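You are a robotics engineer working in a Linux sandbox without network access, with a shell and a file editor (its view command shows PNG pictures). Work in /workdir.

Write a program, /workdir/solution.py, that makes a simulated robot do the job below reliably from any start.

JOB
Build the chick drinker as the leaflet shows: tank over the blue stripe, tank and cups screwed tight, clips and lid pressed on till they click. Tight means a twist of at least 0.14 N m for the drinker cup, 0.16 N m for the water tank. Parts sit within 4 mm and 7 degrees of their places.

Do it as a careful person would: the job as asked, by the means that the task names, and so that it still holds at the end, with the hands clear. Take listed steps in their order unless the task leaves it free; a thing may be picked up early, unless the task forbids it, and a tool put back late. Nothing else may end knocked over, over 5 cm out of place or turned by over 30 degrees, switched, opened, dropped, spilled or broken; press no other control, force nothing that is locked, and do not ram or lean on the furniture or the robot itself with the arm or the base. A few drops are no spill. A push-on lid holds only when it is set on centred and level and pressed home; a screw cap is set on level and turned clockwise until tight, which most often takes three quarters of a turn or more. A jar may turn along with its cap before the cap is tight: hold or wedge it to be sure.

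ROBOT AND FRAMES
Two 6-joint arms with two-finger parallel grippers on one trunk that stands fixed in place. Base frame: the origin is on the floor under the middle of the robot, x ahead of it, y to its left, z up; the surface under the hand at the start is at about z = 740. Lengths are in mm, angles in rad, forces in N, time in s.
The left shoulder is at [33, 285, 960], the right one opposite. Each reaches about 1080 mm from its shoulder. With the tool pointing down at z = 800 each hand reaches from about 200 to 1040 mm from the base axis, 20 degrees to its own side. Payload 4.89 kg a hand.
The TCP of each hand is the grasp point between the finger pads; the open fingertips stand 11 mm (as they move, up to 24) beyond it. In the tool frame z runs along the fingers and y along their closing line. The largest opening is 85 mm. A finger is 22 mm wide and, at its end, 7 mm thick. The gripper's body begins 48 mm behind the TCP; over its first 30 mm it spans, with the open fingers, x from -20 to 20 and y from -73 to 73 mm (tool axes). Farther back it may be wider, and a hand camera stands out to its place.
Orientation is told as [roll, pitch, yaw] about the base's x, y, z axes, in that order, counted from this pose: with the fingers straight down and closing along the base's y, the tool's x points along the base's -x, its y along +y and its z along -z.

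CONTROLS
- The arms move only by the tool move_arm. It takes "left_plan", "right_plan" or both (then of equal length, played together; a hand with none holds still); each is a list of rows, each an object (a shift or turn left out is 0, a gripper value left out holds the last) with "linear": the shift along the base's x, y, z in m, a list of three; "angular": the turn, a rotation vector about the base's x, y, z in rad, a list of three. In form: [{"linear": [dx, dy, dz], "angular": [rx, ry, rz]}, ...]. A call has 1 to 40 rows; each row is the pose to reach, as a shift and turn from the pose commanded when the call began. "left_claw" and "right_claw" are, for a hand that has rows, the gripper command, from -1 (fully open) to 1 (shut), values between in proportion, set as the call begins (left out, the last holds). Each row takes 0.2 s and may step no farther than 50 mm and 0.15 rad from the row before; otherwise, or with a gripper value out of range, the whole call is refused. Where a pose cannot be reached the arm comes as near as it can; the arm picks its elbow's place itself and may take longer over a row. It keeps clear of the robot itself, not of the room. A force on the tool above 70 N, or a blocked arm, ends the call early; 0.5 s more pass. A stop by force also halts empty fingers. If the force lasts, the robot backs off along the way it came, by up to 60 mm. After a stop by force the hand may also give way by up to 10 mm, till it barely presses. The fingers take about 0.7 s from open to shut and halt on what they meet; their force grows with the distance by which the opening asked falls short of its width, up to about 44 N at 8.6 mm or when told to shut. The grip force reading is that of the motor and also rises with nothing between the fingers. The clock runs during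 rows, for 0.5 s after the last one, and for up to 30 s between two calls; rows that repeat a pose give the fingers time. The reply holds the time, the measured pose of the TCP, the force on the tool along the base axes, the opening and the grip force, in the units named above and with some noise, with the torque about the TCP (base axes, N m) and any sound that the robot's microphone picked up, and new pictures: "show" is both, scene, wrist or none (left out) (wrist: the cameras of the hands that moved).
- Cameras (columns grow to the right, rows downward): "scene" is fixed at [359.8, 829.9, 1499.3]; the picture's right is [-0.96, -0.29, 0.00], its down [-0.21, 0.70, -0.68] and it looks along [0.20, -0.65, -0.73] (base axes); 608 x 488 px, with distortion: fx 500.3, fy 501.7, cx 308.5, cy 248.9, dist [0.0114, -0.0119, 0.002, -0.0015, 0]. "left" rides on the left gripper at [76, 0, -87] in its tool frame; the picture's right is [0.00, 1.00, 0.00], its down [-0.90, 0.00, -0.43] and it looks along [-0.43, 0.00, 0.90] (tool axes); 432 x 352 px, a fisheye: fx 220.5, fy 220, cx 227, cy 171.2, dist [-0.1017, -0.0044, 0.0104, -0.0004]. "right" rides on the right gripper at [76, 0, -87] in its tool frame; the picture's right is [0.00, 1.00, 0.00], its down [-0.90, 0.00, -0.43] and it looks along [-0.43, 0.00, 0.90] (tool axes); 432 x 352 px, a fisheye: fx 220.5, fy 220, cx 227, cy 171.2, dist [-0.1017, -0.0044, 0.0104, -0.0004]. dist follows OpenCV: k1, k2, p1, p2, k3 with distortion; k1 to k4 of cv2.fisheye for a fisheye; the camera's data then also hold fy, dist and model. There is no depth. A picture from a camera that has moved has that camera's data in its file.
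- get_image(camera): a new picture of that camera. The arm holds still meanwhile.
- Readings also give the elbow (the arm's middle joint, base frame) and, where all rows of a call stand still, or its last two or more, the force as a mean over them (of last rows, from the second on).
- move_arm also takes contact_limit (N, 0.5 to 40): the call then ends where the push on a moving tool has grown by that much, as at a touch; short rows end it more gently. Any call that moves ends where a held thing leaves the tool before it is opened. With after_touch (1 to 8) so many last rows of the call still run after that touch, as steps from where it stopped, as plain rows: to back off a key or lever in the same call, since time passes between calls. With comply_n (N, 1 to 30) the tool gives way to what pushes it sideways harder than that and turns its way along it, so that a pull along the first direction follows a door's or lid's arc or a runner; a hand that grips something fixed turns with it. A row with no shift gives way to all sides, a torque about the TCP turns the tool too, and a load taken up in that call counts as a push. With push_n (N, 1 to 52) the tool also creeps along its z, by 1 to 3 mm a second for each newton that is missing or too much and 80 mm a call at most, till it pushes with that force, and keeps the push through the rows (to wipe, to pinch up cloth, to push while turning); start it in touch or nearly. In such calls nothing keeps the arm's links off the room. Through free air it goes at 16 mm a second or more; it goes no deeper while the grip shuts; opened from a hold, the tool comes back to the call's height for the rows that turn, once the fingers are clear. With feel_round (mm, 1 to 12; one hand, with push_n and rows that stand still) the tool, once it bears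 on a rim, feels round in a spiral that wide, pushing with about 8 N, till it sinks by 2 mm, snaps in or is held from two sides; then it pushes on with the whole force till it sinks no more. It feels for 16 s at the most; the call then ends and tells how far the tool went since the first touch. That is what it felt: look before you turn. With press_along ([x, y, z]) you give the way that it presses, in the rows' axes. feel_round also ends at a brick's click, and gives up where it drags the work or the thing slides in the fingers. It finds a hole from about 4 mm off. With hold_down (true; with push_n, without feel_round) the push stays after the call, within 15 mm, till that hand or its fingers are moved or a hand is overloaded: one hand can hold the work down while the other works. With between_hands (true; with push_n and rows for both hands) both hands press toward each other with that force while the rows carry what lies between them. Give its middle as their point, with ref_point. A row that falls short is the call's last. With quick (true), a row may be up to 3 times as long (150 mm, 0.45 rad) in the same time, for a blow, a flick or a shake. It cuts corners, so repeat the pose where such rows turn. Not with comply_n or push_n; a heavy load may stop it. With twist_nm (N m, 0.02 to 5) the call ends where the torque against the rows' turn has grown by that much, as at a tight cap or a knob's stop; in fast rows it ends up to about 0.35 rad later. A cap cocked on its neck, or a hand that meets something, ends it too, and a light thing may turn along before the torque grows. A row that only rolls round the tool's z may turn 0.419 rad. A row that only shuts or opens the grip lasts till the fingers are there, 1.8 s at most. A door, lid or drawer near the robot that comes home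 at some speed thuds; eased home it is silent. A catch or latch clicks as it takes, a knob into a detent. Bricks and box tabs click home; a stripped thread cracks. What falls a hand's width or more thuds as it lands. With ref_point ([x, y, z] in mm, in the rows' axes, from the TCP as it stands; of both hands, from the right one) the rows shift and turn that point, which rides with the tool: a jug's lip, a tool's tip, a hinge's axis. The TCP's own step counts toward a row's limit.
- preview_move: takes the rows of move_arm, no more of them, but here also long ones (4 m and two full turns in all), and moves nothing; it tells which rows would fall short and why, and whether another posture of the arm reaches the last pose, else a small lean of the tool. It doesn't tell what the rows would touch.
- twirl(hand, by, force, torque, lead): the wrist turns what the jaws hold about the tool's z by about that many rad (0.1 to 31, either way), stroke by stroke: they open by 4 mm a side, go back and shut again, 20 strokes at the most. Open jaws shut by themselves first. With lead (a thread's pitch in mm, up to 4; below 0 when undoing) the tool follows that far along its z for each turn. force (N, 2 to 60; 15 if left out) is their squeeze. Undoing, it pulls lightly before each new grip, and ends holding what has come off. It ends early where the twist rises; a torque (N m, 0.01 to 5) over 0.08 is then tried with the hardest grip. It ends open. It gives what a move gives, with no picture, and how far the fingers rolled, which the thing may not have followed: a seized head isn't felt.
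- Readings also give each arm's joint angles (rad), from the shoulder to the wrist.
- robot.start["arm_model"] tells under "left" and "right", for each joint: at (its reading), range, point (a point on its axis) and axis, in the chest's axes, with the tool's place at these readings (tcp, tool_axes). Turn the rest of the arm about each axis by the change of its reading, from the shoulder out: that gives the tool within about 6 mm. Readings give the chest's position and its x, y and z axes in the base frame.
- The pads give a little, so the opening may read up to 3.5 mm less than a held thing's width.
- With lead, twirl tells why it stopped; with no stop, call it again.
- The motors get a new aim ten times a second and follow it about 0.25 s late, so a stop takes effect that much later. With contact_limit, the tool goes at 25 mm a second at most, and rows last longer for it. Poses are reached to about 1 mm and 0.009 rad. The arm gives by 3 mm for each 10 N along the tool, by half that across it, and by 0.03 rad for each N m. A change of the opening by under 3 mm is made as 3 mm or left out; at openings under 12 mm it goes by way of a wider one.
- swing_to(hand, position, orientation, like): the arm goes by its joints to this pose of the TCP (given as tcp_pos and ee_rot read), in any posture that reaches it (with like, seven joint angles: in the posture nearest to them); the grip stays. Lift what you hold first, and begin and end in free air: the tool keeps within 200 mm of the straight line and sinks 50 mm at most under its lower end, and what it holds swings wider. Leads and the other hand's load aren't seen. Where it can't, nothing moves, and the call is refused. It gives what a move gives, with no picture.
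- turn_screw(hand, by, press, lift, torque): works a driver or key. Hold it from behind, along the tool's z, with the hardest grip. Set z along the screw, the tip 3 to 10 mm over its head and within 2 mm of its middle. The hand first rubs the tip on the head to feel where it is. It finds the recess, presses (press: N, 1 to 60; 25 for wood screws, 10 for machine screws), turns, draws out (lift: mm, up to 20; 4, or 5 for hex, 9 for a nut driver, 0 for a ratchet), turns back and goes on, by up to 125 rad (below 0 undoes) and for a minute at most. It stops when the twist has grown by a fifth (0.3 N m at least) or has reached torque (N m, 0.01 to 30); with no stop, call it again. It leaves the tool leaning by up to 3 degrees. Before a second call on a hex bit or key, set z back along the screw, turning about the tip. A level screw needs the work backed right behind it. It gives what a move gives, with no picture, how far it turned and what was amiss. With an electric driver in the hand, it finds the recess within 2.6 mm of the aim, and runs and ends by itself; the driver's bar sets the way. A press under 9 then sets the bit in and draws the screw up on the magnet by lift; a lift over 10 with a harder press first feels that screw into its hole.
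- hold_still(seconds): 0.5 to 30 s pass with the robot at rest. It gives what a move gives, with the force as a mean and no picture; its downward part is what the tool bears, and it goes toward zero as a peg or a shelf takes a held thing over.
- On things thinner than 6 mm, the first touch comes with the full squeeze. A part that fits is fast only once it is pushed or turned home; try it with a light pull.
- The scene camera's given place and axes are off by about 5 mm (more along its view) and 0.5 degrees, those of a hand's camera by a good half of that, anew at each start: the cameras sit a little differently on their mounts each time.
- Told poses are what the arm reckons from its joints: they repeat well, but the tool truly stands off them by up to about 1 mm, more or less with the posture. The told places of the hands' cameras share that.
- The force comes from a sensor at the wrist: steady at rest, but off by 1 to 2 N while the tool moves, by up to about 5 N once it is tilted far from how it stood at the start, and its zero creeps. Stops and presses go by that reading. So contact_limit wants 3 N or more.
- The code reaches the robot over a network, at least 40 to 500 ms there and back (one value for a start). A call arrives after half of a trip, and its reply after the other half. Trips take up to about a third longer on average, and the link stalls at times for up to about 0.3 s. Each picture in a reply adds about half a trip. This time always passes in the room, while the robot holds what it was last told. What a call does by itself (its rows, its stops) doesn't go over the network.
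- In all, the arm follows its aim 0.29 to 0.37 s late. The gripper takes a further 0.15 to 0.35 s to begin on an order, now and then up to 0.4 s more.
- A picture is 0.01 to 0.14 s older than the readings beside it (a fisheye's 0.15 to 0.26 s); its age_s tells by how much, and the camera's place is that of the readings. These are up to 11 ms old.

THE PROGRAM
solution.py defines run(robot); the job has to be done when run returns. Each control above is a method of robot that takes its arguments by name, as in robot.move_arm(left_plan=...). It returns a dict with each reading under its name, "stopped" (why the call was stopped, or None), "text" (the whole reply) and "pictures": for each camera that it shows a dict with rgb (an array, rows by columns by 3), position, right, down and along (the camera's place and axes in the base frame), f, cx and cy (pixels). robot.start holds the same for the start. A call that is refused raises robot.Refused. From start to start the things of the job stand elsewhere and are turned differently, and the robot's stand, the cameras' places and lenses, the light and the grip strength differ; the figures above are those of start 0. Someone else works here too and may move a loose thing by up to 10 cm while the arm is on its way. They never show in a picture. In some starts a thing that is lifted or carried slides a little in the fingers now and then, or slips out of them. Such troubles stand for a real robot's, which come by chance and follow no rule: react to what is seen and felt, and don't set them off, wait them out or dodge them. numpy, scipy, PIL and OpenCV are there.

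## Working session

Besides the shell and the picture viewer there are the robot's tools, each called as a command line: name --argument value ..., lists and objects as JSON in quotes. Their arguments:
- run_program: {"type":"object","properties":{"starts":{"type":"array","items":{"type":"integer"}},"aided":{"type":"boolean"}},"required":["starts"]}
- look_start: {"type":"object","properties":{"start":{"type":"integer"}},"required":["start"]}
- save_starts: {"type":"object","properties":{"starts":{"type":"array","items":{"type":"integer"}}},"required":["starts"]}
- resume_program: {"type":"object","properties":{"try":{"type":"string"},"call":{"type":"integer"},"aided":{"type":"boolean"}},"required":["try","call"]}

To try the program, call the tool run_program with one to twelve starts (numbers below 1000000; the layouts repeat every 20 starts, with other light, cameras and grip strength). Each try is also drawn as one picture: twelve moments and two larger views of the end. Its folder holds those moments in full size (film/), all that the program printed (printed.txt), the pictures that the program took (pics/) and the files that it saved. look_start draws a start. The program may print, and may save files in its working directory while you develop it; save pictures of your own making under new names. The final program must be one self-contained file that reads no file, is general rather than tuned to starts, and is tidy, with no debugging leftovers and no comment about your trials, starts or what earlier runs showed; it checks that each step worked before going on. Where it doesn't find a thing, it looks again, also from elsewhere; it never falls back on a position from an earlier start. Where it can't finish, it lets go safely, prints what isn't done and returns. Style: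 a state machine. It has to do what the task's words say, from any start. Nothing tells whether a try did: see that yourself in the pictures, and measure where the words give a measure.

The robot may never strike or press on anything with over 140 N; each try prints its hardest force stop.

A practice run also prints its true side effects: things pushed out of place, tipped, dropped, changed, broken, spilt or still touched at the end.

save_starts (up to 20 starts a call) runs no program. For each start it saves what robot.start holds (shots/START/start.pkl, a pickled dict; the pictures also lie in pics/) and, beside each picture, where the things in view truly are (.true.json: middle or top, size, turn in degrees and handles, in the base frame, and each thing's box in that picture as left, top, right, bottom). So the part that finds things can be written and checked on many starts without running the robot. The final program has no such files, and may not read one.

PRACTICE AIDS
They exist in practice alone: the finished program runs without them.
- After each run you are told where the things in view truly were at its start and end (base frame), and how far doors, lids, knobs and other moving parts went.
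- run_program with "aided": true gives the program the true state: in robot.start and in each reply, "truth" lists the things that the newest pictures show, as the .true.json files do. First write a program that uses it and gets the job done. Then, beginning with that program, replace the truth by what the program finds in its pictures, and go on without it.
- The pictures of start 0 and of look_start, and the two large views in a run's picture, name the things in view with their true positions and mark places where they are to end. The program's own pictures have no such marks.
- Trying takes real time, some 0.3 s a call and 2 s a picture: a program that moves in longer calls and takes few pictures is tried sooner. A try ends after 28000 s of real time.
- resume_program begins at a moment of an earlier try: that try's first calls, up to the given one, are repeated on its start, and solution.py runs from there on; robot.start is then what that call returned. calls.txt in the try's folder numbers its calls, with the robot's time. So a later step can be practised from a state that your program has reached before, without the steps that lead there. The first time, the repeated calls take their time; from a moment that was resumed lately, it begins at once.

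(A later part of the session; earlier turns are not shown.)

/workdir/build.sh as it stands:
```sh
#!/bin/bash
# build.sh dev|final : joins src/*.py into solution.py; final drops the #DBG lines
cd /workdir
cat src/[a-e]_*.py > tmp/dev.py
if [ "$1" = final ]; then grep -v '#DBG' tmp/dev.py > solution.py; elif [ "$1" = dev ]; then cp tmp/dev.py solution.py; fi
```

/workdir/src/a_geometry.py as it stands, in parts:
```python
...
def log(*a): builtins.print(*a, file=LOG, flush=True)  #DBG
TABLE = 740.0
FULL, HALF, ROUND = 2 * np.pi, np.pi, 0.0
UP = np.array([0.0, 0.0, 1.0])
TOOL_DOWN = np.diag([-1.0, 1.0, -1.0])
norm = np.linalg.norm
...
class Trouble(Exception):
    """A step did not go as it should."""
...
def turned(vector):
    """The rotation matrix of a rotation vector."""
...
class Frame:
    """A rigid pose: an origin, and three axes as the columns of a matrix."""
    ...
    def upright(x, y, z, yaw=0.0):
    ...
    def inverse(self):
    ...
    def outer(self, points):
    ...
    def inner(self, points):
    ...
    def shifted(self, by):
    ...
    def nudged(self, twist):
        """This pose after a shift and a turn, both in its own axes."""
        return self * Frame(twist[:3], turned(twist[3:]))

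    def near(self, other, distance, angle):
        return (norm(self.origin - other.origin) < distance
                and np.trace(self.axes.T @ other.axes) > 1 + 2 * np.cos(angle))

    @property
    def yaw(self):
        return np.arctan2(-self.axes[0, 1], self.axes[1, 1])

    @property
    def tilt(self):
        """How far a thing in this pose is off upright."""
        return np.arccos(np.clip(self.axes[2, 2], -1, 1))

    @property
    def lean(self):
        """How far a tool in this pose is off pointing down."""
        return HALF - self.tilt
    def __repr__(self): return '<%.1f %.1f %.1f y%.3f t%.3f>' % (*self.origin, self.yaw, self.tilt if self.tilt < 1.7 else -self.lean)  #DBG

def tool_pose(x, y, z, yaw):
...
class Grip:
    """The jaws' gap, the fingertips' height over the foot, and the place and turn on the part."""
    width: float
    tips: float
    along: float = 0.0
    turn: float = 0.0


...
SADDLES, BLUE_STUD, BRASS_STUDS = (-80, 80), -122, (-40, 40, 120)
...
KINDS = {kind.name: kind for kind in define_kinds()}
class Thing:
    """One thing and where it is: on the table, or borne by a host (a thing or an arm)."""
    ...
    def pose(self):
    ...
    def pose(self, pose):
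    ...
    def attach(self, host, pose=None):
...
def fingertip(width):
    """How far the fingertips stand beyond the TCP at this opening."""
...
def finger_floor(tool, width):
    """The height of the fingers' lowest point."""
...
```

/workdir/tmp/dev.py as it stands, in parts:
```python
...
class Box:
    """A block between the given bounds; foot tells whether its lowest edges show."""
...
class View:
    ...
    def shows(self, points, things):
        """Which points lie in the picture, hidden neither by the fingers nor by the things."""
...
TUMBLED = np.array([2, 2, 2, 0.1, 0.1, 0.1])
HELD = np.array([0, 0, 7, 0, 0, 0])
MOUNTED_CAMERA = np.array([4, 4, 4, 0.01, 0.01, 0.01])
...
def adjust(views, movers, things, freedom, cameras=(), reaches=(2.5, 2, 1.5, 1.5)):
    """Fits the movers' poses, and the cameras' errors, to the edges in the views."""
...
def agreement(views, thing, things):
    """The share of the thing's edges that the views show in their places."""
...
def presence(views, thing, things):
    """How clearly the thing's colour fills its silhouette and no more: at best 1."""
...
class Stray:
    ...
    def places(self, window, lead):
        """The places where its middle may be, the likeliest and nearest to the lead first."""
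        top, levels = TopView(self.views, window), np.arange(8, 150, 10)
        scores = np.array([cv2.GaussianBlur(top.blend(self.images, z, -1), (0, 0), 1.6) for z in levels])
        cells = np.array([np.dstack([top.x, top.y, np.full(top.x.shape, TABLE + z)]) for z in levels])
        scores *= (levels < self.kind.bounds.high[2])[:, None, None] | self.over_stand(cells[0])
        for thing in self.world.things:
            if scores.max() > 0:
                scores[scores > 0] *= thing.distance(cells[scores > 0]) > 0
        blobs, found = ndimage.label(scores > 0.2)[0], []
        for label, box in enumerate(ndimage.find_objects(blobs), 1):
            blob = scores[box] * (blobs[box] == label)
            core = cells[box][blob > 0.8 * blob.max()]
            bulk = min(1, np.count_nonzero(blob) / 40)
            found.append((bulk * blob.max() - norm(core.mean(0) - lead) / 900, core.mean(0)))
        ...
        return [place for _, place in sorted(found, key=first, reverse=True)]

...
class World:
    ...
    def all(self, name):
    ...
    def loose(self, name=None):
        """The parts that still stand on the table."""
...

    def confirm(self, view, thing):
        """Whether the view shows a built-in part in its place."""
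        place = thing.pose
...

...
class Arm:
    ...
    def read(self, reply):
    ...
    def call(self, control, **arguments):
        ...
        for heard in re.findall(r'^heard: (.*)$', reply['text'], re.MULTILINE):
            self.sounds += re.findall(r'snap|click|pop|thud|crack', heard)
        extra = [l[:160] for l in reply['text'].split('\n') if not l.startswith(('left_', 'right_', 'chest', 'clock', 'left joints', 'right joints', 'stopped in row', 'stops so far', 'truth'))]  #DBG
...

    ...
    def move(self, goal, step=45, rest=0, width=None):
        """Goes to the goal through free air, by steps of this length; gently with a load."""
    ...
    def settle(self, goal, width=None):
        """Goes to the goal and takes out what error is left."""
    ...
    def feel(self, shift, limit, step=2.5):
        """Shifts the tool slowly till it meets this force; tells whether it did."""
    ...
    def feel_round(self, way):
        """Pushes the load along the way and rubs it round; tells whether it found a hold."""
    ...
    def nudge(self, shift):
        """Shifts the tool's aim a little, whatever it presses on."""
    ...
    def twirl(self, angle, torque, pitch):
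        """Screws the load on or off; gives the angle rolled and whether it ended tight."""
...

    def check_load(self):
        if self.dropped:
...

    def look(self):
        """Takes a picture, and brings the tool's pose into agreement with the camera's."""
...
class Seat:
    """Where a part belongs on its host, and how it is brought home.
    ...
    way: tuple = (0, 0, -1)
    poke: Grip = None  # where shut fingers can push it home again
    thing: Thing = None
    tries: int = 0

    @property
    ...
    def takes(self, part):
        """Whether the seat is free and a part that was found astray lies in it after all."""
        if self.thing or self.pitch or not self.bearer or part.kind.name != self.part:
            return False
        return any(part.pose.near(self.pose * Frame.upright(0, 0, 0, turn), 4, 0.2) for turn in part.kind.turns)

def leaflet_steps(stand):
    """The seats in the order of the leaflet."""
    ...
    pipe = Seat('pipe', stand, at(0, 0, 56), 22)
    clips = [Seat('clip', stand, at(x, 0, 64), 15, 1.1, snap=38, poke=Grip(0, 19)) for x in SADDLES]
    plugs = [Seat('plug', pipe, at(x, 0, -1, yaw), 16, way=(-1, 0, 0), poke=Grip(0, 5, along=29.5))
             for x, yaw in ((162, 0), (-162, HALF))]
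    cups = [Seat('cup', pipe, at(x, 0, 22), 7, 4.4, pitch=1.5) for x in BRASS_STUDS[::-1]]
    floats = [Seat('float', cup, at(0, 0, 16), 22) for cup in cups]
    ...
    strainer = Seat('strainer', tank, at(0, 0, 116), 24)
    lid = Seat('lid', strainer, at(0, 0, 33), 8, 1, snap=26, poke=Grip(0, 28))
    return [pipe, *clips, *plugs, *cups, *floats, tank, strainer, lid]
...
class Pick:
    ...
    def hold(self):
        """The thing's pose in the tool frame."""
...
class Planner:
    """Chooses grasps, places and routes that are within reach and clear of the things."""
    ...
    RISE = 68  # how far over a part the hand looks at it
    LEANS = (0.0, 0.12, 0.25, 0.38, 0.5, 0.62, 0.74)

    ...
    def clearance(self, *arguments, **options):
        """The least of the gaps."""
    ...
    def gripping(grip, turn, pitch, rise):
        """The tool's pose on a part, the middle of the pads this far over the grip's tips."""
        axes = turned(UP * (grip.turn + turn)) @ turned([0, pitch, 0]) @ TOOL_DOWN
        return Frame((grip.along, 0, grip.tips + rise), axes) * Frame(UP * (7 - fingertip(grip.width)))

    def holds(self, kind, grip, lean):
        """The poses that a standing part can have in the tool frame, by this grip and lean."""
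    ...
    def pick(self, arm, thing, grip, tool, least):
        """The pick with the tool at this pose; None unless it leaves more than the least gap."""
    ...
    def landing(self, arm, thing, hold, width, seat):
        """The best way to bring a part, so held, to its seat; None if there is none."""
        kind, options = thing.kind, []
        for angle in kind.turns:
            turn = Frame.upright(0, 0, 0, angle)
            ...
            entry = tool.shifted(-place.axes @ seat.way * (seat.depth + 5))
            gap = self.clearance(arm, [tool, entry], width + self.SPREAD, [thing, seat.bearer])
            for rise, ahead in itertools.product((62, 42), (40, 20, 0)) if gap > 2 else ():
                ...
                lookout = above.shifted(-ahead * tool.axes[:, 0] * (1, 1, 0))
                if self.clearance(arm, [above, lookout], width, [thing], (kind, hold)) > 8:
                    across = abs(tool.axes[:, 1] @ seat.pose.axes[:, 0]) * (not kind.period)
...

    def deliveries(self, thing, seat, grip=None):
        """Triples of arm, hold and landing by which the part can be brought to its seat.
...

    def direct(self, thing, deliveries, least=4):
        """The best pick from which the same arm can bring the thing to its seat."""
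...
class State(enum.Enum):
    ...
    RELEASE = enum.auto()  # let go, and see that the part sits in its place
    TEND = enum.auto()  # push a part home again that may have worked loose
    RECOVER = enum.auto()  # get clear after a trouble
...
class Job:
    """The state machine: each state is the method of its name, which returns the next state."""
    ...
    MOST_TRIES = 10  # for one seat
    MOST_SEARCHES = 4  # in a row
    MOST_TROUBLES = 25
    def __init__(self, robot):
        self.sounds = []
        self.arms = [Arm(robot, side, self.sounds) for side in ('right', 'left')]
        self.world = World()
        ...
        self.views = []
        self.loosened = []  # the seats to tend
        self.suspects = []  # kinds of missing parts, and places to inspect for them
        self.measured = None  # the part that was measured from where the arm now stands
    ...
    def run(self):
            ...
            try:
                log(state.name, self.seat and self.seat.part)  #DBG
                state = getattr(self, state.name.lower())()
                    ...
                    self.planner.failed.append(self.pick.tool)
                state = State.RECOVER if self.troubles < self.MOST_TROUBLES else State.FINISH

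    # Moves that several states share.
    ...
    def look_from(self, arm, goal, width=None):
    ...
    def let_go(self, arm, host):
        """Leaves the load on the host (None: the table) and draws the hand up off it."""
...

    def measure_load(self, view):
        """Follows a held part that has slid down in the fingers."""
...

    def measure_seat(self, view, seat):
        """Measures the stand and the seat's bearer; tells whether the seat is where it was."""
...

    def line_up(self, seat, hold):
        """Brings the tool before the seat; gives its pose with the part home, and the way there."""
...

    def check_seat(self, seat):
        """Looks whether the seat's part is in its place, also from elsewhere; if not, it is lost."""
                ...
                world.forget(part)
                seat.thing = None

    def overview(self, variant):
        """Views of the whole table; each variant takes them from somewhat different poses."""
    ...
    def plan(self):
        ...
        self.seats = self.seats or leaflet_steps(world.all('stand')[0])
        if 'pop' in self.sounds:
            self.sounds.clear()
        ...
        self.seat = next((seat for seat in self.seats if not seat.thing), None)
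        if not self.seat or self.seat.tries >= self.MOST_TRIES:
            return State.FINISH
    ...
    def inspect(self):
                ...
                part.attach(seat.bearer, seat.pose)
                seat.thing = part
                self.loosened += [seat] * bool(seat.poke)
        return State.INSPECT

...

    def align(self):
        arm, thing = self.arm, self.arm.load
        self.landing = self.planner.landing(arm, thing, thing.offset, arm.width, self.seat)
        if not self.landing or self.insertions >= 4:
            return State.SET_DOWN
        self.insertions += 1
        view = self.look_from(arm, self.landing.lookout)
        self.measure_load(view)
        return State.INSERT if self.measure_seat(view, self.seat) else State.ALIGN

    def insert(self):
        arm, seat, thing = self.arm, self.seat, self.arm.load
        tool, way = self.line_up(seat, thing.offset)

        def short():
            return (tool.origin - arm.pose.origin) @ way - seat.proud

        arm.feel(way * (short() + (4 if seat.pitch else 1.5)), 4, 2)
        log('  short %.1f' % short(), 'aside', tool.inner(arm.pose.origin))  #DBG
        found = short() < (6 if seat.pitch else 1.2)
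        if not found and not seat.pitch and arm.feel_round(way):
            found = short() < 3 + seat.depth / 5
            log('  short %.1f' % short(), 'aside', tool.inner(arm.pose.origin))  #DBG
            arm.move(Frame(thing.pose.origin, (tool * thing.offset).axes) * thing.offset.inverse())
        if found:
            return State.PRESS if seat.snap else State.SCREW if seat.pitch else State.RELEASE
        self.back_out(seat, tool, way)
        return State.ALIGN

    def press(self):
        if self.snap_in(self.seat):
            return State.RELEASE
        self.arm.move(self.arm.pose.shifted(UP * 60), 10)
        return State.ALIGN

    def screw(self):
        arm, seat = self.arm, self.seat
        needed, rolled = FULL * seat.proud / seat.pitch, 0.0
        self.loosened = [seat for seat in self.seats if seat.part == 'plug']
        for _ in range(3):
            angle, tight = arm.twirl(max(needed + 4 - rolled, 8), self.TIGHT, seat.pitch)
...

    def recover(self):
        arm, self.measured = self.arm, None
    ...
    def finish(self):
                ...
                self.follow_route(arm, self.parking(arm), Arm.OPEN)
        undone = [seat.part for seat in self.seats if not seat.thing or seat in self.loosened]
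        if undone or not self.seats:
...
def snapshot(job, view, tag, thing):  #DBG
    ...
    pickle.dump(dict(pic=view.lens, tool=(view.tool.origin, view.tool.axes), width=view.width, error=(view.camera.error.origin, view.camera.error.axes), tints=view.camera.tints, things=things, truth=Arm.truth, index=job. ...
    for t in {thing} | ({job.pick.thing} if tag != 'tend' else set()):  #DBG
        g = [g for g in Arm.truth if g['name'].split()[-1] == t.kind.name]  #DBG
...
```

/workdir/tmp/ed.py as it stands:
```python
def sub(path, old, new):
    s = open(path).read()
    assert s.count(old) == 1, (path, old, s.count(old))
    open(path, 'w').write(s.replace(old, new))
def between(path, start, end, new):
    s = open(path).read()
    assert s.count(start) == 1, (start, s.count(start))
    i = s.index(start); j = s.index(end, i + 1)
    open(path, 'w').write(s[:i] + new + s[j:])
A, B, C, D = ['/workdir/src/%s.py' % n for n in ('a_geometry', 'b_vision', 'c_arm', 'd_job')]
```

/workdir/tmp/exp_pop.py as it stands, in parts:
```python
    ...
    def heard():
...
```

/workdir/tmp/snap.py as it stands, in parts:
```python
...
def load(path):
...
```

```bash
cd /workdir && cp -r src tmp/src_before_fix && python3 - <<'EOF'
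import sys; sys.path.insert(0,'tmp')
from ed import *
# ---- vision
sub(B,"HELD = np.array([0, 0, 7, 0, 0, 0])","HELD = np.array([0.25, 0.25, 1, 0, 0, 0])")
sub(B,"np.arange(8, 150, 10)","np.arange(8, 260, 10)")
sub(B,'''    def confirm(self, view, thing):''','''    def follow_slide(self, view, thing, most):
        """Lowers a held thing to where the view shows it; tells whether it has slid at all."""
        start, found = thing.pose, []
        for slide in np.arange(0, max(most, 1), 2):
            thing.pose = start.shifted(-UP * slide)
            adjust([view], [thing], self.things, HELD, reaches=(2, 1.5))
            score = agreement([view], thing, self.things) + 0.3 * presence([view], thing, self.things)
            found.append((score + 0.07 * (slide == 0), start.origin[2] - thing.pose.origin[2]))
        slide = max(found)[1]
        log('  held %.2f slide %.1f (%.2f)' % (*max(found), found[0][0]))  #DBG
        thing.pose = start.shifted(-UP * slide * (slide > 2))
        return slide > 2

    def confirm(self, view, thing):''')
# ---- arm
sub(C,"self.sounds += re.findall(r'snap|click|pop|thud|crack', heard)","self.sounds.update(re.findall(r'\\w+', heard))")
sub(C,'''    def check_load(self):''','''    @property
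    def grip_depth(self):
        """How far the load reaches up between the fingers."""
        top = self.load.pose.outer(self.load.kind.hull)[:, 2].max()
        return top - finger_floor(self.pose, self.width)

    def check_load(self):''')
sub(C,'''    poke: Grip = None  # where shut fingers can push it home again
    thing: Thing = None
    tries: int = 0
''','''    pokes: tuple = ()  # the grips by which shut fingers can push it home again
    thing: Thing = None
    loose: bool = False  # whether the part may have worked loose, or was not felt to be home
    tries: int = 0
    tendings: int = 0  # those in a row that did not help
''')
between(C,'''    clips = [Seat(''','''    cups = [''','''    pokes = Grip(0, 19), Grip(0, 19, turn=HALF / 2)
    clips = [Seat('clip', stand, at(x, 0, 64), 15, 1.1, snap=38, pokes=pokes) for x in SADDLES]
    plugs = [Seat('plug', pipe, at(x, 0, -1, yaw), 16, way=(-1, 0, 0), pokes=(Grip(0, 5, 29.5),))
             for x, yaw in ((162, 0), (-162, HALF))]
''')
sub(C,"poke=Grip(0, 28))","pokes=(Grip(0, 28),))")
sub(C,"if self.thing or self.pitch or not self.bearer or part.kind.name != self.part:","if self.thing or not self.bearer or part.kind.name != self.part:")
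sub(C,"        return any(part.pose.near(self.pose * Frame.upright(0, 0, 0, turn), 4, 0.2) for turn in part.kind.turns)",
"""        places = [self.pose * Frame.upright(0, 0, self.proud, turn) for turn in part.kind.turns]
        return any(part.pose.near(place, 4, 0.2) for place in places)""")
sub(C,"LEANS = (0.0, 0.12, 0.25, 0.38, 0.5, 0.62, 0.74)","LEANS = (0.0, 0.12, 0.25, 0.38, 0.5, 0.62, 0.74)")
between(C,'''    def deliveries(self''','''    def direct(self''','''    def deliveries(self, thing, seat, pokes=()):
        """Triples of arm, hold and landing by which the part can be brought to its seat, or poked.

        A threaded part must be held upright; others lean far only where nothing else reaches.
        """
        found = []
        for lean in (*self.LEANS, 0.86, 0.98) if pokes else self.LEANS[:1 if seat.pitch else 5]:
            for grip in pokes or thing.kind.grips[:1] if not found or lean < 0.2 else ():
                found += [(arm, hold, landing)
                          for arm in self.arms for hold in self.holds(thing.kind, grip, lean)
                          if (landing := self.landing(arm, thing, hold, grip.width, seat))]
        return found

''')
# ---- job
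sub(D,"    TEND = enum.auto()  # push a part home again that may have worked loose","    TEND = enum.auto()  # bring a part home again that may have worked loose")
sub(D,'''    MOST_SEARCHES = 4''','''    MOST_TENDINGS = 3  # of one seat in a row
    MOST_SEARCHES = 4''')
sub(D,"        self.sounds = []\n","        self.sounds = set()\n")
sub(D,"        self.loosened = []  # the seats to tend\n","")
sub(D,'''                state = State.RECOVER if self.troubles < self.MOST_TROUBLES else State.FINISH
''','''                if self.troubles >= self.MOST_TROUBLES:
                    state = State.FINISH
                elif self.arm.dropped and state in (State.INSERT, State.PRESS, State.SCREW):
                    state, self.seat.loose = State.RELEASE, True
                else:
                    state = State.RECOVER
''')
between(D,'''    def measure_load(self''','''    def measure_seat(self''','''    def heard(self, *sounds):
        """Whether one of these sounds came since it was last asked for."""
        came = self.sounds.intersection(sounds)
        self.sounds -= came
        return bool(came)

    def doubt(self, *parts):
        """Marks the built-in parts of these kinds as ones that may have worked loose."""
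        for seat in self.seats:
            seat.loose |= bool(seat.thing) and seat.part in parts

    def measure_load(self, view):
        """Follows a held part that has slid down in the fingers; tells whether it has."""
        return self.world.follow_slide(view, self.arm.load, self.arm.grip_depth)

''')
between(D,'''    def line_up(self''','''    def check_seat(self''','''    def aim(self, hold):
        """The tool's pose with the part home and at the entry before, and the way between them."""
        place = self.seat.pose * self.landing.turn
        home, way = place * hold.inverse(), place.axes @ self.seat.way
        return home, home.shifted(-way * (self.seat.depth + 5)), way

    def line_up(self, entry):
        """Brings the tool over the entry and down to it; tells whether the way was free."""
        arm = self.arm
        arm.settle(entry.shifted(UP * (arm.pose.origin[2] - entry.origin[2])))
        free = not arm.feel(entry.origin - arm.pose.origin, 5)
        if free:
            arm.settle(entry)
        return free

    def back_out(self, entry):
        """Goes back by way of the entry, up to the height from which the seat was measured."""
        for height in (max(entry.origin[2], self.arm.pose.origin[2]), self.landing.lookout.origin[2]):
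            self.arm.move(entry.shifted(UP * (height - entry.origin[2])), 10)

    def snap_in(self):
        """Presses harder and harder, up to the seat's limit, and eases off; tells whether it clicked."""
        arm = self.arm
        aim = arm.pose.origin[2]
        for _ in range(14):
            if (clicked := self.heard('snap', 'click')) or arm.force[2] > self.seat.snap:
                break
            arm.nudge(-UP * 1.5)
            aim -= 1.5
        arm.nudge(UP * max(0, arm.pose.origin[2] - aim - 1))
        return clicked or self.heard('snap', 'click')

''')
sub(D,'''                seat.thing = None

''','''                seat.thing, seat.loose = None, False

''')
between(D,"        if 'pop' in self.sounds:","        if not self.seat or self.seat.tries",'''        if self.heard('pop'):
            self.doubt('clip', 'plug', 'lid')
        for self.seat in self.seats:
            if self.seat.loose and self.seat.tendings < self.MOST_TENDINGS:
                return State.TEND
        self.seat = next((seat for seat in self.seats if not seat.thing), None)
''')
sub(D,'''                seat.thing = part
                self.loosened += [seat] * bool(seat.poke)
''','''                seat.thing, seat.loose = part, bool(seat.pokes or seat.pitch)
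''')
between(D,'''    def align(self):''','''    def recover(self):''','''    def align(self):
        arm, thing = self.arm, self.arm.load
        self.landing = self.planner.landing(arm, thing, thing.offset, arm.width, self.seat)
        if not self.landing or self.insertions >= 4:
            return State.SET_DOWN
        self.insertions += 1
        view = self.look_from(arm, self.landing.lookout)
        if self.measure_load(view) and arm.grip_depth < 6:
            return State.SET_DOWN
        return State.INSERT if self.measure_seat(view, self.seat) else State.ALIGN

    def insert(self):
        arm, seat, thing = self.arm, self.seat, self.arm.load
        home, entry, way = self.aim(thing.offset)

        def short():
            return (home.origin - arm.pose.origin) @ way - seat.proud

        self.heard('snap', 'click')
        found = False
        if self.line_up(entry):
            if not arm.feel(way * (short() + 1.5), 4, 2):
                arm.feel(way * 8, 3.5, 1)
            log('  short %.1f' % short(), 'aside', home.inner(arm.pose.origin))  #DBG
            found = short() < (6 if seat.pitch else 1.2)
            if not (found or seat.pitch or self.measure_load(arm.look())) and arm.feel_round(way):
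                found = short() < 3 + seat.depth / 5
                log('  short %.1f' % short(), 'aside', home.inner(arm.pose.origin))  #DBG
                arm.move(Frame(thing.pose.origin, (home * thing.offset).axes) * thing.offset.inverse())
        # A thread or a catch may have taken all the same, which a light pull shows.
        if found or (seat.pitch or seat.snap) and arm.feel(-way * 6, 4, 0.5):
            return State.PRESS if seat.snap else State.SCREW if seat.pitch else State.RELEASE
        self.back_out(entry)
        return State.ALIGN

    def press(self):
        if self.snap_in():
            return State.RELEASE
        self.arm.move(self.arm.pose.shifted(UP * 60), 10)
        return State.ALIGN

    def screw(self):
        arm, seat = self.arm, self.seat
        needed, rolled = FULL * seat.proud / seat.pitch, 0.0
        self.doubt('plug')
        for _ in range(3):
            angle, tight = arm.twirl(max(needed + 4 - rolled, 8), self.TIGHT, seat.pitch)
            rolled += angle
            if tight:
                break
        log('  rolled', rolled, tight)  #DBG
        seat.loose = not (tight and rolled > needed - 5)
        for _ in range(3 * seat.loose):
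            arm.twirl(-needed - 4, 2 * self.TIGHT, seat.pitch)
            if arm.width < arm.load_width + 3:
                if arm.feel(UP * 12, 4, 0.5):
                    break
                seat.thing, seat.loose = None, False
                return State.ALIGN
        return State.RELEASE

    def release(self):
        arm, seat, thing = self.arm, self.seat, self.arm.load
        seat.thing = thing
        self.let_go(arm, seat.bearer)
        thing.pose = seat.pose * self.landing.turn
        if seat.loose or not (seat.snap or seat.pitch):
            self.check_seat(seat)
            seat.loose &= bool(seat.pokes or seat.pitch)
        if seat is self.seats[-1]:
            self.doubt('plug')
        return State.PLAN

    def tend(self):
        seat, thing = self.seat, self.seat.thing
        seat.tendings += 1
        deliveries = self.planner.deliveries(thing, seat, seat.pokes)
        if not deliveries:
            return State.PLAN
        arm, hold, self.landing = max(deliveries, key=lambda delivery: (
            delivery[2].score - 30 * delivery[1].lean + 10 * (delivery[0] is self.arm)))
        width = thing.kind.grips[0].width
        view = self.look_from(arm, self.landing.lookout, 0 if seat.pokes else width + Planner.SPREAD)
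        if not self.measure_seat(view, seat):
            raise Trouble('the stand has moved')
        home, entry, way = self.aim(hold)
        touched = not self.line_up(entry) or arm.feel(way * (seat.depth + 9 * bool(seat.pokes)), 3.5, 1)
        if seat.pitch and not touched:
            arm.load, arm.load_width = thing, width
            thing.attach(arm, arm.pose * hold)
            return State.SCREW
        if touched and seat.snap and norm(home.origin - arm.pose.origin) < 5:
            self.snap_in()
        seat.loose = not (touched and seat.pokes and norm(home.origin - arm.pose.origin) < 3.5)
        log('  tend', arm.side, 'lean %.2f' % hold.lean, 'short %.1f' % ((home.origin - arm.pose.origin) @ way), home.inner(arm.pose.origin), touched)  #DBG
        self.back_out(entry)
        if seat.loose:
            arm.move(self.landing.lookout, width=50)
            self.check_seat(seat)
        else:
            seat.tendings = 0
        return State.PLAN

''')
sub(D,"if not seat.thing or seat in self.loosened]","if not seat.thing or seat.loose]")
EOF
./build.sh; cat > tmp/t_poke.py <<'EOF'
from snap import *
import types, time
class R:
    Refused=Exception
    start={'chest position':[0,0,960.1]}
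    for s,p in (('left',[440,580,1060]),('right',[440,-580,1060])):
        start[s+'_tcp_pos']=p; start[s+'_ee_rot']=[0,0,0]; start[s+'_gripper_width']=85; start[s+'_wrist_force']=[0,0,0]
for x,y in ((685,130),(835,80),(835,235),(735,80),(672,225),(684,280)):
    job=Job(R); w=job.world
    stand=Thing(KINDS['stand'],Frame.upright(x,y,TABLE,-HALF/2)); w.things.append(stand)
    w.things.append(Thing(KINDS['leaflet'],Frame.upright(1010,150,TABLE,0)))
    seats=leaflet_steps(stand)
    for n,s in enumerate(seats):
        t=Thing(KINDS[s.part],s.pose); t.attach(s.bearer); s.thing=t; w.things.append(t)
        if s.part in ('tank','lid'):
            out=[]
            for q in seats[:n+1]:
                if q.pokes:
                    t0=time.time(); d=job.planner.deliveries(q.thing,q,q.pokes)
                    if d:
                        a,h,l=max(d,key=lambda d:d[2].score-30*d[1].lean)
                        tool=q.pose*l.turn*h.inverse()
                        out.append('%s %s lean %.2f gap %.1f (%.1fs)'%(q.part,a.side[0],h.lean,job.planner.clearance(a,[tool],0,[q.thing,q.bearer]),time.time()-t0))
                    else: out.append(q.part+' NONE')
            print(x,y,s.part,out)
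EOF
python3 tmp/t_poke.py; grep -h "found \[" runs/022*/log.txt | cut -c1-120
```

```text
685 130 tank ['clip NONE', 'clip r lean 0.00 gap 2.8 (0.1s)', 'plug l lean 0.00 gap 19.6 (0.1s)', 'plug l lean 0.25 gap 18.9 (0.0s)']
685 130 lid ['clip NONE', 'clip r lean 0.00 gap 2.8 (0.1s)', 'plug l lean 0.00 gap 19.6 (0.1s)', 'plug l lean 0.25 gap 13.2 (0.0s)', 'lid l lean 0.00 gap 36.5 (0.2s)']
835 80 tank ['clip NONE', 'clip r lean 0.00 gap 2.8 (0.1s)', 'plug r lean 0.00 gap 30.4 (0.0s)', 'plug l lean 0.25 gap 18.9 (0.0s)']
835 80 lid ['clip NONE', 'clip r lean 0.00 gap 2.8 (0.1s)', 'plug r lean 0.00 gap 30.4 (0.0s)', 'plug l lean 0.25 gap 13.2 (0.0s)', 'lid l lean 0.00 gap 36.5 (0.2s)']
835 235 tank ['clip NONE', 'clip l lean 0.00 gap 2.8 (0.0s)', 'plug l lean 0.00 gap 19.6 (0.0s)', 'plug l lean 0.25 gap 18.9 (0.0s)']
835 235 lid ['clip NONE', 'clip l lean 0.00 gap 2.8 (0.0s)', 'plug l lean 0.00 gap 19.6 (0.0s)', 'plug l lean 0.25 gap 13.2 (0.0s)', 'lid l lean 0.00 gap 36.5 (0.1s)']
735 80 tank ['clip NONE', 'clip r lean 0.00 gap 2.8 (0.1s)', 'plug l lean 0.00 gap 19.6 (0.1s)', 'plug l lean 0.25 gap 18.9 (0.0s)']
735 80 lid ['clip NONE', 'clip r lean 0.00 gap 2.8 (0.1s)', 'plug l lean 0.00 gap 19.6 (0.1s)', 'plug l lean 0.25 gap 13.2 (0.0s)', 'lid l lean 0.00 gap 36.5 (0.1s)']
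672 225 tank ['clip NONE', 'clip r lean 0.00 gap 2.8 (0.1s)', 'plug l lean 0.00 gap 19.6 (0.1s)', 'plug l lean 0.25 gap 18.9 (0.0s)']
672 225 lid ['clip NONE', 'clip r lean 0.00 gap 2.8 (0.1s)', 'plug l lean 0.00 gap 19.6 (0.1s)', 'plug l lean 0.25 gap 13.2 (0.0s)', 'lid l lean 0.00 gap 36.5 (0.1s)']
684 280 tank ['clip NONE', 'clip r lean 0.00 gap 2.8 (0.1s)', 'plug l lean 0.00 gap 19.6 (0.1s)', 'plug l lean 0.25 gap 18.9 (0.0s)']
684 280 lid ['clip NONE', 'clip r lean 0.00 gap 2.8 (0.1s)', 'plug l lean 0.00 gap 19.6 (0.1s)', 'plug l lean 0.25 gap 13.2 (0.0s)', 'lid l lean 0.00 gap 36.5 (0.1s)']
  found [stand<685.1 231.0 740.0 y-1.571 t0.000>, leaflet<820.0 190.0 740.0 y0.000 t0.000>, cup<490.6 -240.3 740.0 y-0.0
  found [stand<684.4 279.4 740.0 y-1.571 t0.000>, leaflet<870.0 165.0 740.0 y-0.040 t0.000>, cup<612.1 -222.9 740.0 y-0.
  found [stand<734.8 80.9 740.0 y-1.570 t0.000>, leaflet<907.5 -67.5 740.0 y-0.020 t0.000>, cup<841.7 -196.8 740.0 y-0.0
  found [stand<835.6 80.2 740.0 y-1.572 t0.000>, leaflet<1032.5 -40.0 740.0 y0.020 t0.000>, cup<966.4 99.1 740.0 y-0.000
```

```bash
cd /workdir && cat > tmp/t_poke2.py <<'EOF'
exec(open('/workdir/tmp/t_poke.py').read().split('for x,y in')[0])
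for x,y in ((685,231),(835,80)):
    job=Job(R); w=job.world
    stand=Thing(KINDS['stand'],Frame.upright(x,y,TABLE,-HALF/2)); w.things.append(stand)
    seats=leaflet_steps(stand)
    for n,s in enumerate(seats):
        t=Thing(KINDS[s.part],s.pose); t.attach(s.bearer); s.thing=t; w.things.append(t)
    q=seats[1]; arm=job.arms[1]
    for aside in (0,8,14):
      for along in (0,3):
        out=[]
        for lean in (0.38,0.5,0.62,0.74,0.86,0.98,1.1):
            best=[]
            for hold in job.planner.holds(q.thing.kind,Grip(0,19,along,HALF/2),lean):
                tool=(q.pose*hold.inverse()).shifted((-aside,0,0))
                if tool.axes[0,2]>0:
                    best.append([job.planner.clearance(arm,[tool.shifted(UP*h)],0,[q.thing,q.bearer]) for h in (0,20,42,62)])
            out.append('%.2f %s'%(lean,np.round(max(best))))
        print(aside,along,*out)
EOF
python3 tmp/t_poke2.py
```

```text
0 0 0.38 [-21. -21. -21. -19.] 0.50 [-16. -16. -16. -16.] 0.62 [-13. -13. -13. -13.] 0.74 [-9. -9. -9. -9.] 0.86 [-6. -6. -6. -6.] 0.98 [-3. -3. -3. -3.] 1.10 [-0. -0. -0. -0.]
0 3 0.38 [-19. -19. -19. -19.] 0.50 [-14. -14. -14. -14.] 0.62 [-11. -11. -11. -11.] 0.74 [-8. -8. -8. -8.] 0.86 [-5. -5. -5. -5.] 0.98 [-2. -2. -2. -2.] 1.10 [0. 1. 1. 1.]
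8 0 0.38 [-14. -14. -14. -14.] 0.50 [-10. -10. -10. -10.] 0.62 [-6. -6. -6. -6.] 0.74 [-3. -3. -3. -3.] 0.86 [1. 1. 1. 1.] 0.98 [4. 4. 4. 4.] 1.10 [4. 5. 5. 5.]
8 3 0.38 [-12. -12. -12. -12.] 0.50 [-8. -8. -8. -8.] 0.62 [-5. -5. -5. -5.] 0.74 [-1. -1. -1. -1.] 0.86 [1. 2. 2. 2.] 0.98 [1. 4. 5. 5.] 1.10 [2. 4. 7. 7.]
14 0 0.38 [-9. -9. -9. -9.] 0.50 [-5. -5. -5. -5.] 0.62 [-1. -1. -1. -1.] 0.74 [3. 3. 3. 3.] 0.86 [6. 6. 6. 6.] 0.98 [6. 6. 6. 6.] 1.10 [6. 7. 7. 7.]
14 3 0.38 [-7. -7. -7. -7.] 0.50 [-3. -3. -3. -3.] 0.62 [0. 0. 0. 0.] 0.74 [3. 4. 4. 4.] 0.86 [3. 5. 8. 8.] 0.98 [4. 5. 9. 9.] 1.10 [4. 5. 9. 9.]
0 0 0.38 [-21. -21. -21. -19.] 0.50 [-16. -16. -16. -16.] 0.62 [-13. -13. -13. -13.] 0.74 [-9. -9. -9. -9.] 0.86 [-6. -6. -6. -6.] 0.98 [-3. -3. -3. -3.] 1.10 [-0. -0. -0. -0.]
0 3 0.38 [-19. -19. -19. -19.] 0.50 [-14. -14. -14. -14.] 0.62 [-11. -11. -11. -11.] 0.74 [-8. -8. -8. -8.] 0.86 [-5. -5. -5. -5.] 0.98 [-2. -2. -2. -2.] 1.10 [0. 1. 1. 1.]
8 0 0.38 [-14. -14. -14. -14.] 0.50 [-10. -10. -10. -10.] 0.62 [-6. -6. -6. -6.] 0.74 [-3. -3. -3. -3.] 0.86 [1. 1. 1. 1.] 0.98 [4. 4. 4. 4.] 1.10 [4. 5. 5. 5.]
8 3 0.38 [-12. -12. -12. -12.] 0.50 [-8. -8. -8. -8.] 0.62 [-5. -5. -5. -5.] 0.74 [-1. -1. -1. -1.] 0.86 [1. 2. 2. 2.] 0.98 [1. 4. 5. 5.] 1.10 [2. 4. 7. 7.]
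14 0 0.38 [-9. -9. -9. -9.] 0.50 [-5. -5. -5. -5.] 0.62 [-1. -1. -1. -1.] 0.74 [3. 3. 3. 3.] 0.86 [6. 6. 6. 6.] 0.98 [6. 6. 6. 6.] 1.10 [6. 7. 7. 7.]
14 3 0.38 [-7. -7. -7. -7.] 0.50 [-3. -3. -3. -3.] 0.62 [0. 0. 0. 0.] 0.74 [3. 4. 4. 4.] 0.86 [3. 5. 8. 8.] 0.98 [4. 5. 9. 9.] 1.10 [4. 5. 9. 9.]
```

```bash
cd /workdir && python3 - <<'EOF'
import sys; sys.path.insert(0,'tmp')
from ed import *
sub(C,'''        axes = turned(UP * (grip.turn + turn)) @ turned([0, pitch, 0]) @ TOOL_DOWN
        return Frame((grip.along, 0, grip.tips + rise), axes) * Frame(UP * (7 - fingertip(grip.width)))
''','''        pads = Frame((grip.along, 0, grip.tips + rise), turned(UP * turn) @ turned([0, pitch, 0]))
        return Frame.upright(0, 0, 0, grip.turn) * pads * tool_pose(0, 0, fingertip(grip.width) - 7, 0)
''')
sub(A,'''    """The jaws' gap, the fingertips' height over the foot, and the place and turn on the part."""''','''    """The jaws' gap, the fingertips' height over the foot, their shift along the pads, and the turn."""''')
sub(C,"pokes = Grip(0, 19), Grip(0, 19, turn=HALF / 2)","pokes = Grip(0, 19), Grip(0, 19, along=14, turn=HALF / 2)")
sub(C,"width, [thing], (kind, hold)) > 8:","width, [thing], (kind, hold)) > (8 if width else 5):")
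EOF
./build.sh; python3 tmp/t_poke.py | grep lid; cat tmp/exp_inject.py; tail -5 runs/022_start49/calls.txt; ls runs/022_start49/*.pkl | tail -5; grep cameras runs/022_start49/log.txt
```

```text
685 130 lid ['clip NONE', 'clip r lean 0.00 gap 2.8 (0.1s)', 'plug l lean 0.00 gap 19.6 (0.0s)', 'plug l lean 0.25 gap 13.2 (0.0s)', 'lid l lean 0.00 gap 36.5 (0.2s)']
835 80 lid ['clip NONE', 'clip r lean 0.00 gap 2.8 (0.1s)', 'plug r lean 0.00 gap 30.4 (0.0s)', 'plug l lean 0.25 gap 13.2 (0.0s)', 'lid l lean 0.00 gap 36.5 (0.2s)']
835 235 lid ['clip NONE', 'clip l lean 0.00 gap 2.8 (0.0s)', 'plug l lean 0.00 gap 19.6 (0.0s)', 'plug l lean 0.25 gap 13.2 (0.0s)', 'lid l lean 0.00 gap 36.5 (0.1s)']
735 80 lid ['clip NONE', 'clip r lean 0.00 gap 2.8 (0.1s)', 'plug l lean 0.00 gap 19.6 (0.0s)', 'plug l lean 0.25 gap 13.2 (0.0s)', 'lid l lean 0.00 gap 36.5 (0.1s)']
672 225 lid ['clip NONE', 'clip r lean 0.00 gap 2.8 (0.1s)', 'plug l lean 0.00 gap 19.6 (0.0s)', 'plug l lean 0.25 gap 13.2 (0.0s)', 'lid l lean 0.00 gap 36.5 (0.1s)']
684 280 lid ['clip NONE', 'clip l lean 0.00 gap 2.8 (0.1s)', 'plug l lean 0.00 gap 19.6 (0.0s)', 'plug l lean 0.25 gap 13.2 (0.0s)', 'lid l lean 0.00 gap 36.5 (0.1s)']


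class Inject(Job):
    MOST_TROUBLES = 60
    PARTS = ('clip', 'plug', 'cup', 'float', 'strainer', 'lid')

    def align(self):
        import random
        arm, seat = self.arm, self.seat
        self.done = getattr(self, 'done', [])
        if seat.part in self.PARTS and seat not in self.done:
            self.done.append(seat)
            rnd = random.Random(int(arm.pose.origin[0] * 10))
            for _ in range(200):
                a = rnd.uniform(0, FULL); d = np.array([np.cos(a), np.sin(a), 0])
                goal = Frame(arm.pose.origin + UP * rnd.uniform(0, 50) + d * rnd.uniform(0, 60), turned(np.cross(d, UP) * rnd.choice([-1, 1]) * rnd.uniform(0.7, 1.1)) @ arm.pose.axes)
                if self.planner.clearance(arm, arm.sweep(arm.pose, goal, 20), 85, load=(arm.load.kind, arm.load.offset)) > 15:
                    log('INJECT', seat.part, goal)
                    arm.move(goal)
                    arm.set_jaws(arm.width + 14)
                    arm.play(arm.pose, [arm.pose] * 3)
                    arm.set_jaws(0)
                    arm.check_load()
                    break
        return super().align()


def run(robot):
    Inject(robot).run()
616 1546.8 s move_arm
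617 1548.2 s move_arm
618 1549.6 s move_arm
619 1551.2 s move_arm
620 1554.8 s move_arm
runs/022_start49/s600_seat_lid.pkl
runs/022_start49/s611_seat_lid.pkl
runs/022_start49/search124.pkl
runs/022_start49/search256.pkl
runs/022_start49/views.pkl
  cameras [(array([ 0.68, -0.29,  0.69]), array([-0.86,  0.21,  0.22])), (array([1.13, 0.31, 3.32]), array([ 0.32,  0.6 , -0.27]))]
```

```bash
cd /workdir && python3 - <<'EOF'
import sys; sys.path.insert(0,'tmp')
from ed import *
sub(C,'''        """The best way to bring a part, so held, to its seat; None if there is none."""
        kind, options = thing.kind, []
''','''        """The best way to bring a part, so held, to its seat, or to poke it there with shut jaws."""
        kind, options = thing.kind, []
        spread, load, least = (self.SPREAD, (kind, hold), 8) if width else (0, None, 4)
''')
sub(C,"[tool, entry], width + self.SPREAD, [thing, seat.bearer])","[tool, entry], width + spread, [thing, seat.bearer])")
sub(C,"width, [thing], (kind, hold)) > (8 if width else 5):","width, [thing], load) > least:")
EOF
./build.sh; python3 tmp/t_poke.py | grep lid
cat > tmp/mk_resume.py <<'EOF'
"""mk_resume.py RUN SNAPSHOT 'code run after the set-up' : writes solution.py as a harness that goes on from a snapshot's world"""
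import sys, pickle, re, numpy as np
run, snap, code = sys.argv[1:4]
d = pickle.load(open('/workdir/runs/%s/%s' % (run, snap), 'rb'))
line = [l for l in open('/workdir/runs/%s/log.txt' % run) if l.startswith('  cameras')][0]
cams = np.array(re.findall(r'-?\d+\.\d*', line), float).reshape(2, 2, 3).tolist()
things = [(n, o.tolist(), a.tolist(), h) for n, o, a, h in d['things']]
src = open('/workdir/tmp/dev.py').read() + '''

def run(robot):
    job = Job(robot); world = job.world
    for arm, (o, r) in zip(job.arms, %r):
        arm.camera.error = Frame(o, turned(np.array(r) / 100)); arm.camera.tints = [np.array(%r)]
    data = %r
    world.things += [Thing(KINDS[n], Frame(o, a)) for n, o, a, h in data]
    for t, (n, o, a, h) in zip(world.things, data):
        if h >= 0: t.attach(world.things[h])
    x, y = np.meshgrid(np.arange(300, 1150, 5), np.arange(-480, 780, 5), indexing='ij')
    world.table, world.bare = Box((310, 1150), (-480, 780), (TABLE - 1, TABLE)), (x, y, np.ones(x.shape))
    job.seats = leaflet_steps(world.all('stand')[0]); job.calibrated = True
    for seat in job.seats:
        seat.thing = next((t for t in world.things if t.host and t.kind.name == seat.part and norm(t.pose.origin - seat.pose.origin) < 5), None)
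    job.survey = lambda: State.PLAN
    held = [t for t, (n, o, a, h) in zip(world.things, data) if h == -2]
%s
    job.run()
''' % (cams, np.median(d['tints'], 0).tolist(), things, '\n'.join('    ' + l for l in code.split('\n')))
open('/workdir/solution.py', 'w').write(src)
EOF
python3 tmp/mk_resume.py 022_start49 s611_seat_lid.pkl "job.doubt('clip', 'lid')"
```

```text
685 130 lid ['clip r lean 0.86 gap 5.8 (0.3s)', 'clip r lean 0.00 gap 2.8 (0.1s)', 'plug r lean 0.00 gap 30.4 (0.0s)', 'plug l lean 0.25 gap 13.2 (0.0s)', 'lid l lean 0.00 gap 36.5 (0.1s)']
835 80 lid ['clip l lean 0.86 gap 5.8 (0.2s)', 'clip r lean 0.12 gap 2.7 (0.1s)', 'plug r lean 0.00 gap 30.4 (0.0s)', 'plug l lean 0.25 gap 13.2 (0.0s)', 'lid l lean 0.00 gap 36.5 (0.1s)']
835 235 lid ['clip l lean 0.86 gap 5.8 (0.2s)', 'clip l lean 0.00 gap 2.8 (0.0s)', 'plug l lean 0.00 gap 19.6 (0.0s)', 'plug l lean 0.25 gap 13.2 (0.0s)', 'lid l lean 0.00 gap 36.5 (0.1s)']
735 80 lid ['clip l lean 0.86 gap 5.8 (0.3s)', 'clip r lean 0.00 gap 2.8 (0.1s)', 'plug r lean 0.00 gap 30.4 (0.0s)', 'plug l lean 0.25 gap 13.2 (0.0s)', 'lid l lean 0.00 gap 36.5 (0.1s)']
672 225 lid ['clip l lean 0.86 gap 5.8 (0.2s)', 'clip r lean 0.00 gap 2.8 (0.1s)', 'plug r lean 0.00 gap 30.4 (0.0s)', 'plug l lean 0.25 gap 13.2 (0.0s)', 'lid l lean 0.00 gap 36.5 (0.1s)']
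684 280 lid ['clip l lean 0.86 gap 5.8 (0.2s)', 'clip l lean 0.00 gap 2.8 (0.1s)', 'plug r lean 0.00 gap 30.4 (0.0s)', 'plug l lean 0.25 gap 13.2 (0.0s)', 'lid l lean 0.00 gap 36.5 (0.1s)']
```

resume_program --try "022_start49" --call 620 --aided true

```text
start 49: the program crashed; ended at 1566 s after 4 calls; force stops 0; side effects: none; picture: runs/027_start49/film.png
truly, at the start (base frame, mm): square pipe middle [601.0, 21.0, 755.0], turned 16.0 degrees; end plug middle [592.0, 170.0, 752.0], turned -37.0 degrees; end plug middle [605.0, 339.0, 752.0], turned -27.0 degrees; cup float middle [670.0, 125.0, 761.0], turned -112.0 degrees; cup float middle [816.0, -221.0, 761.0], turned 77.0 degrees; cup float middle [785.0, -164.0, 761.0], turned -89.0 degrees; tank strainer middle [833.0, -300.0, 760.0], turned -102.0 degrees; saddle clip middle [723.0, 212.0, 749.0], turned -145.0 degrees; saddle clip middle [925.0, 172.0, 749.0], turned 74.0 degrees; drinker cup middle [963.0, 99.0, 759.0], turned -73.0 degrees; drinker cup middle [715.0, -388.0, 759.0], turned 23.0 degrees; drinker cup middle [978.0, -316.0, 759.0], turned -179.0 degrees; water tank middle [698.0, -188.0, 810.0], turned -110.0 degrees; tank lid middle [984.0, 304.0, 754.0], turned 144.0 degrees; drinker stand middle [835.0, 80.0, 779.0], turned -90.0 degrees
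truly, at the end (base frame, mm): square pipe middle [833.0, 80.0, 811.0], turned -90.0 degrees; end plug middle [835.0, -82.0, 807.0], turned -90.0 degrees; end plug middle [832.0, 243.0, 807.0], turned 90.0 degrees; cup float middle [834.0, 40.0, 855.0], turned -139.0 degrees; cup float middle [834.0, 120.0, 855.0], turned 36.0 degrees; cup float middle [835.0, -39.0, 855.0], turned -105.0 degrees; tank strainer middle [832.0, 202.0, 954.0], turned -41.0 degrees; saddle clip middle [833.0, 161.0, 815.0], turned -88.0 degrees; saddle clip middle [834.0, 1.0, 814.0], turned 91.0 degrees; drinker cup middle [834.0, 40.0, 837.0], turned -80.0 degrees; drinker cup middle [834.0, -40.0, 837.0], turned 68.0 degrees; drinker cup middle [833.0, 120.0, 837.0], turned -150.0 degrees; water tank middle [832.0, 202.0, 888.0], turned -60.0 degrees; tank lid middle [832.0, 202.0, 981.0], turned 100.0 degrees; drinker stand middle [834.0, 81.0, 779.0], turned -89.0 degrees; leaflet middle [1127.0, -39.0, 873.0], turned -89.0 degrees
Traceback (most recent call last):
  File "solution.py", line 2201, in run
    job.run()
    ~~~~~~~^^
  File "solution.py", line 1686, in run
    state = getattr(self, state.name.lower())()
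  File "solution.py", line 2116, in tend
    if not self.measure_seat(view, seat):
           ~~~~~~~~~~~~~~~~~^^^^^^^^^^^^
  File "solution.py", line 1766, in measure_seat
    snapshot(self, view, 'seat', stand)  #DBG
    ~~~~~~~~^^^^^^^^^^^^^^^^^^^^^^^^^^^
  File "solution.py", line 2170, in snapshot
    pickle.dump(dict(pic=view.lens, tool=(view.tool.origin, view.tool.axes), width=view.width, error=(view.camera.error.origin, view.camera.error.axes), tints=view.camera.tints, things=things, truth=Arm.truth, index=job.world.things.index(thing) if thing in job.world.things else None), open('s%03d_%s_%s.pkl' % (Arm.calls, tag, (thing if tag == 'tend' else job.pick.thing).kind.name), 'wb'))  #DBG
                                                                                                                                                                                                                                                                                                                                                                      ^^^^^^^^^^^^^^
AttributeError: 'NoneType' object has no attribute 'thing'
```

```bash
cd /workdir && python3 - <<'EOF'
import sys; sys.path.insert(0,'tmp')
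from ed import *
sub(D,"(thing if tag == 'tend' else job.pick.thing).kind.name)","(job.arm.load.kind.name if job.arm.load else thing.kind.name))")
sub(D,"{thing} | ({job.pick.thing} if tag != 'tend' else set())","{thing, job.arm.load or thing}")
sub(D,"log(state.name, self.seat and self.seat.part)","log(state.name, self.seat and self.seat.part)")
EOF
./build.sh; python3 tmp/mk_resume.py 022_start49 s611_seat_lid.pkl "job.doubt('clip', 'lid')"
```

```text
(no output)
```

resume_program --try "022_start49" --call 620 --aided true

```text
start 49: the program ran to its end; ended at 1660 s after 58 calls; force stops 0; side effects: none; picture: runs/028_start49/film.png
truly, at the start (base frame, mm): square pipe middle [601.0, 21.0, 755.0], turned 16.0 degrees; end plug middle [592.0, 170.0, 752.0], turned -37.0 degrees; end plug middle [605.0, 339.0, 752.0], turned -27.0 degrees; cup float middle [670.0, 125.0, 761.0], turned -112.0 degrees; cup float middle [816.0, -221.0, 761.0], turned 77.0 degrees; cup float middle [785.0, -164.0, 761.0], turned -89.0 degrees; tank strainer middle [833.0, -300.0, 760.0], turned -102.0 degrees; saddle clip middle [723.0, 212.0, 749.0], turned -145.0 degrees; saddle clip middle [925.0, 172.0, 749.0], turned 74.0 degrees; drinker cup middle [963.0, 99.0, 759.0], turned -73.0 degrees; drinker cup middle [715.0, -388.0, 759.0], turned 23.0 degrees; drinker cup middle [978.0, -316.0, 759.0], turned -179.0 degrees; water tank middle [698.0, -188.0, 810.0], turned -110.0 degrees; tank lid middle [984.0, 304.0, 754.0], turned 144.0 degrees; drinker stand middle [835.0, 80.0, 779.0], turned -90.0 degrees
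truly, at the end (base frame, mm): square pipe middle [834.0, 80.0, 811.0], turned -90.0 degrees; end plug middle [835.0, -82.0, 807.0], turned -90.0 degrees; end plug middle [832.0, 243.0, 807.0], turned 90.0 degrees; cup float middle [835.0, 40.0, 855.0], turned -139.0 degrees; cup float middle [834.0, 120.0, 855.0], turned 36.0 degrees; cup float middle [835.0, -39.0, 855.0], turned -105.0 degrees; tank strainer middle [832.0, 202.0, 954.0], turned -41.0 degrees; saddle clip middle [833.0, 161.0, 815.0], turned -90.0 degrees; saddle clip middle [834.0, 1.0, 814.0], turned 91.0 degrees; drinker cup middle [834.0, 40.0, 837.0], turned -80.0 degrees; drinker cup middle [834.0, -40.0, 837.0], turned 68.0 degrees; drinker cup middle [833.0, 120.0, 837.0], turned -150.0 degrees; water tank middle [833.0, 202.0, 888.0], turned -60.0 degrees; tank lid middle [832.0, 202.0, 981.0], turned 100.0 degrees
tend: the right arm has no clear way
tend: the right arm has no clear way
tend: the right arm has no clear way
Not done: clip.
```

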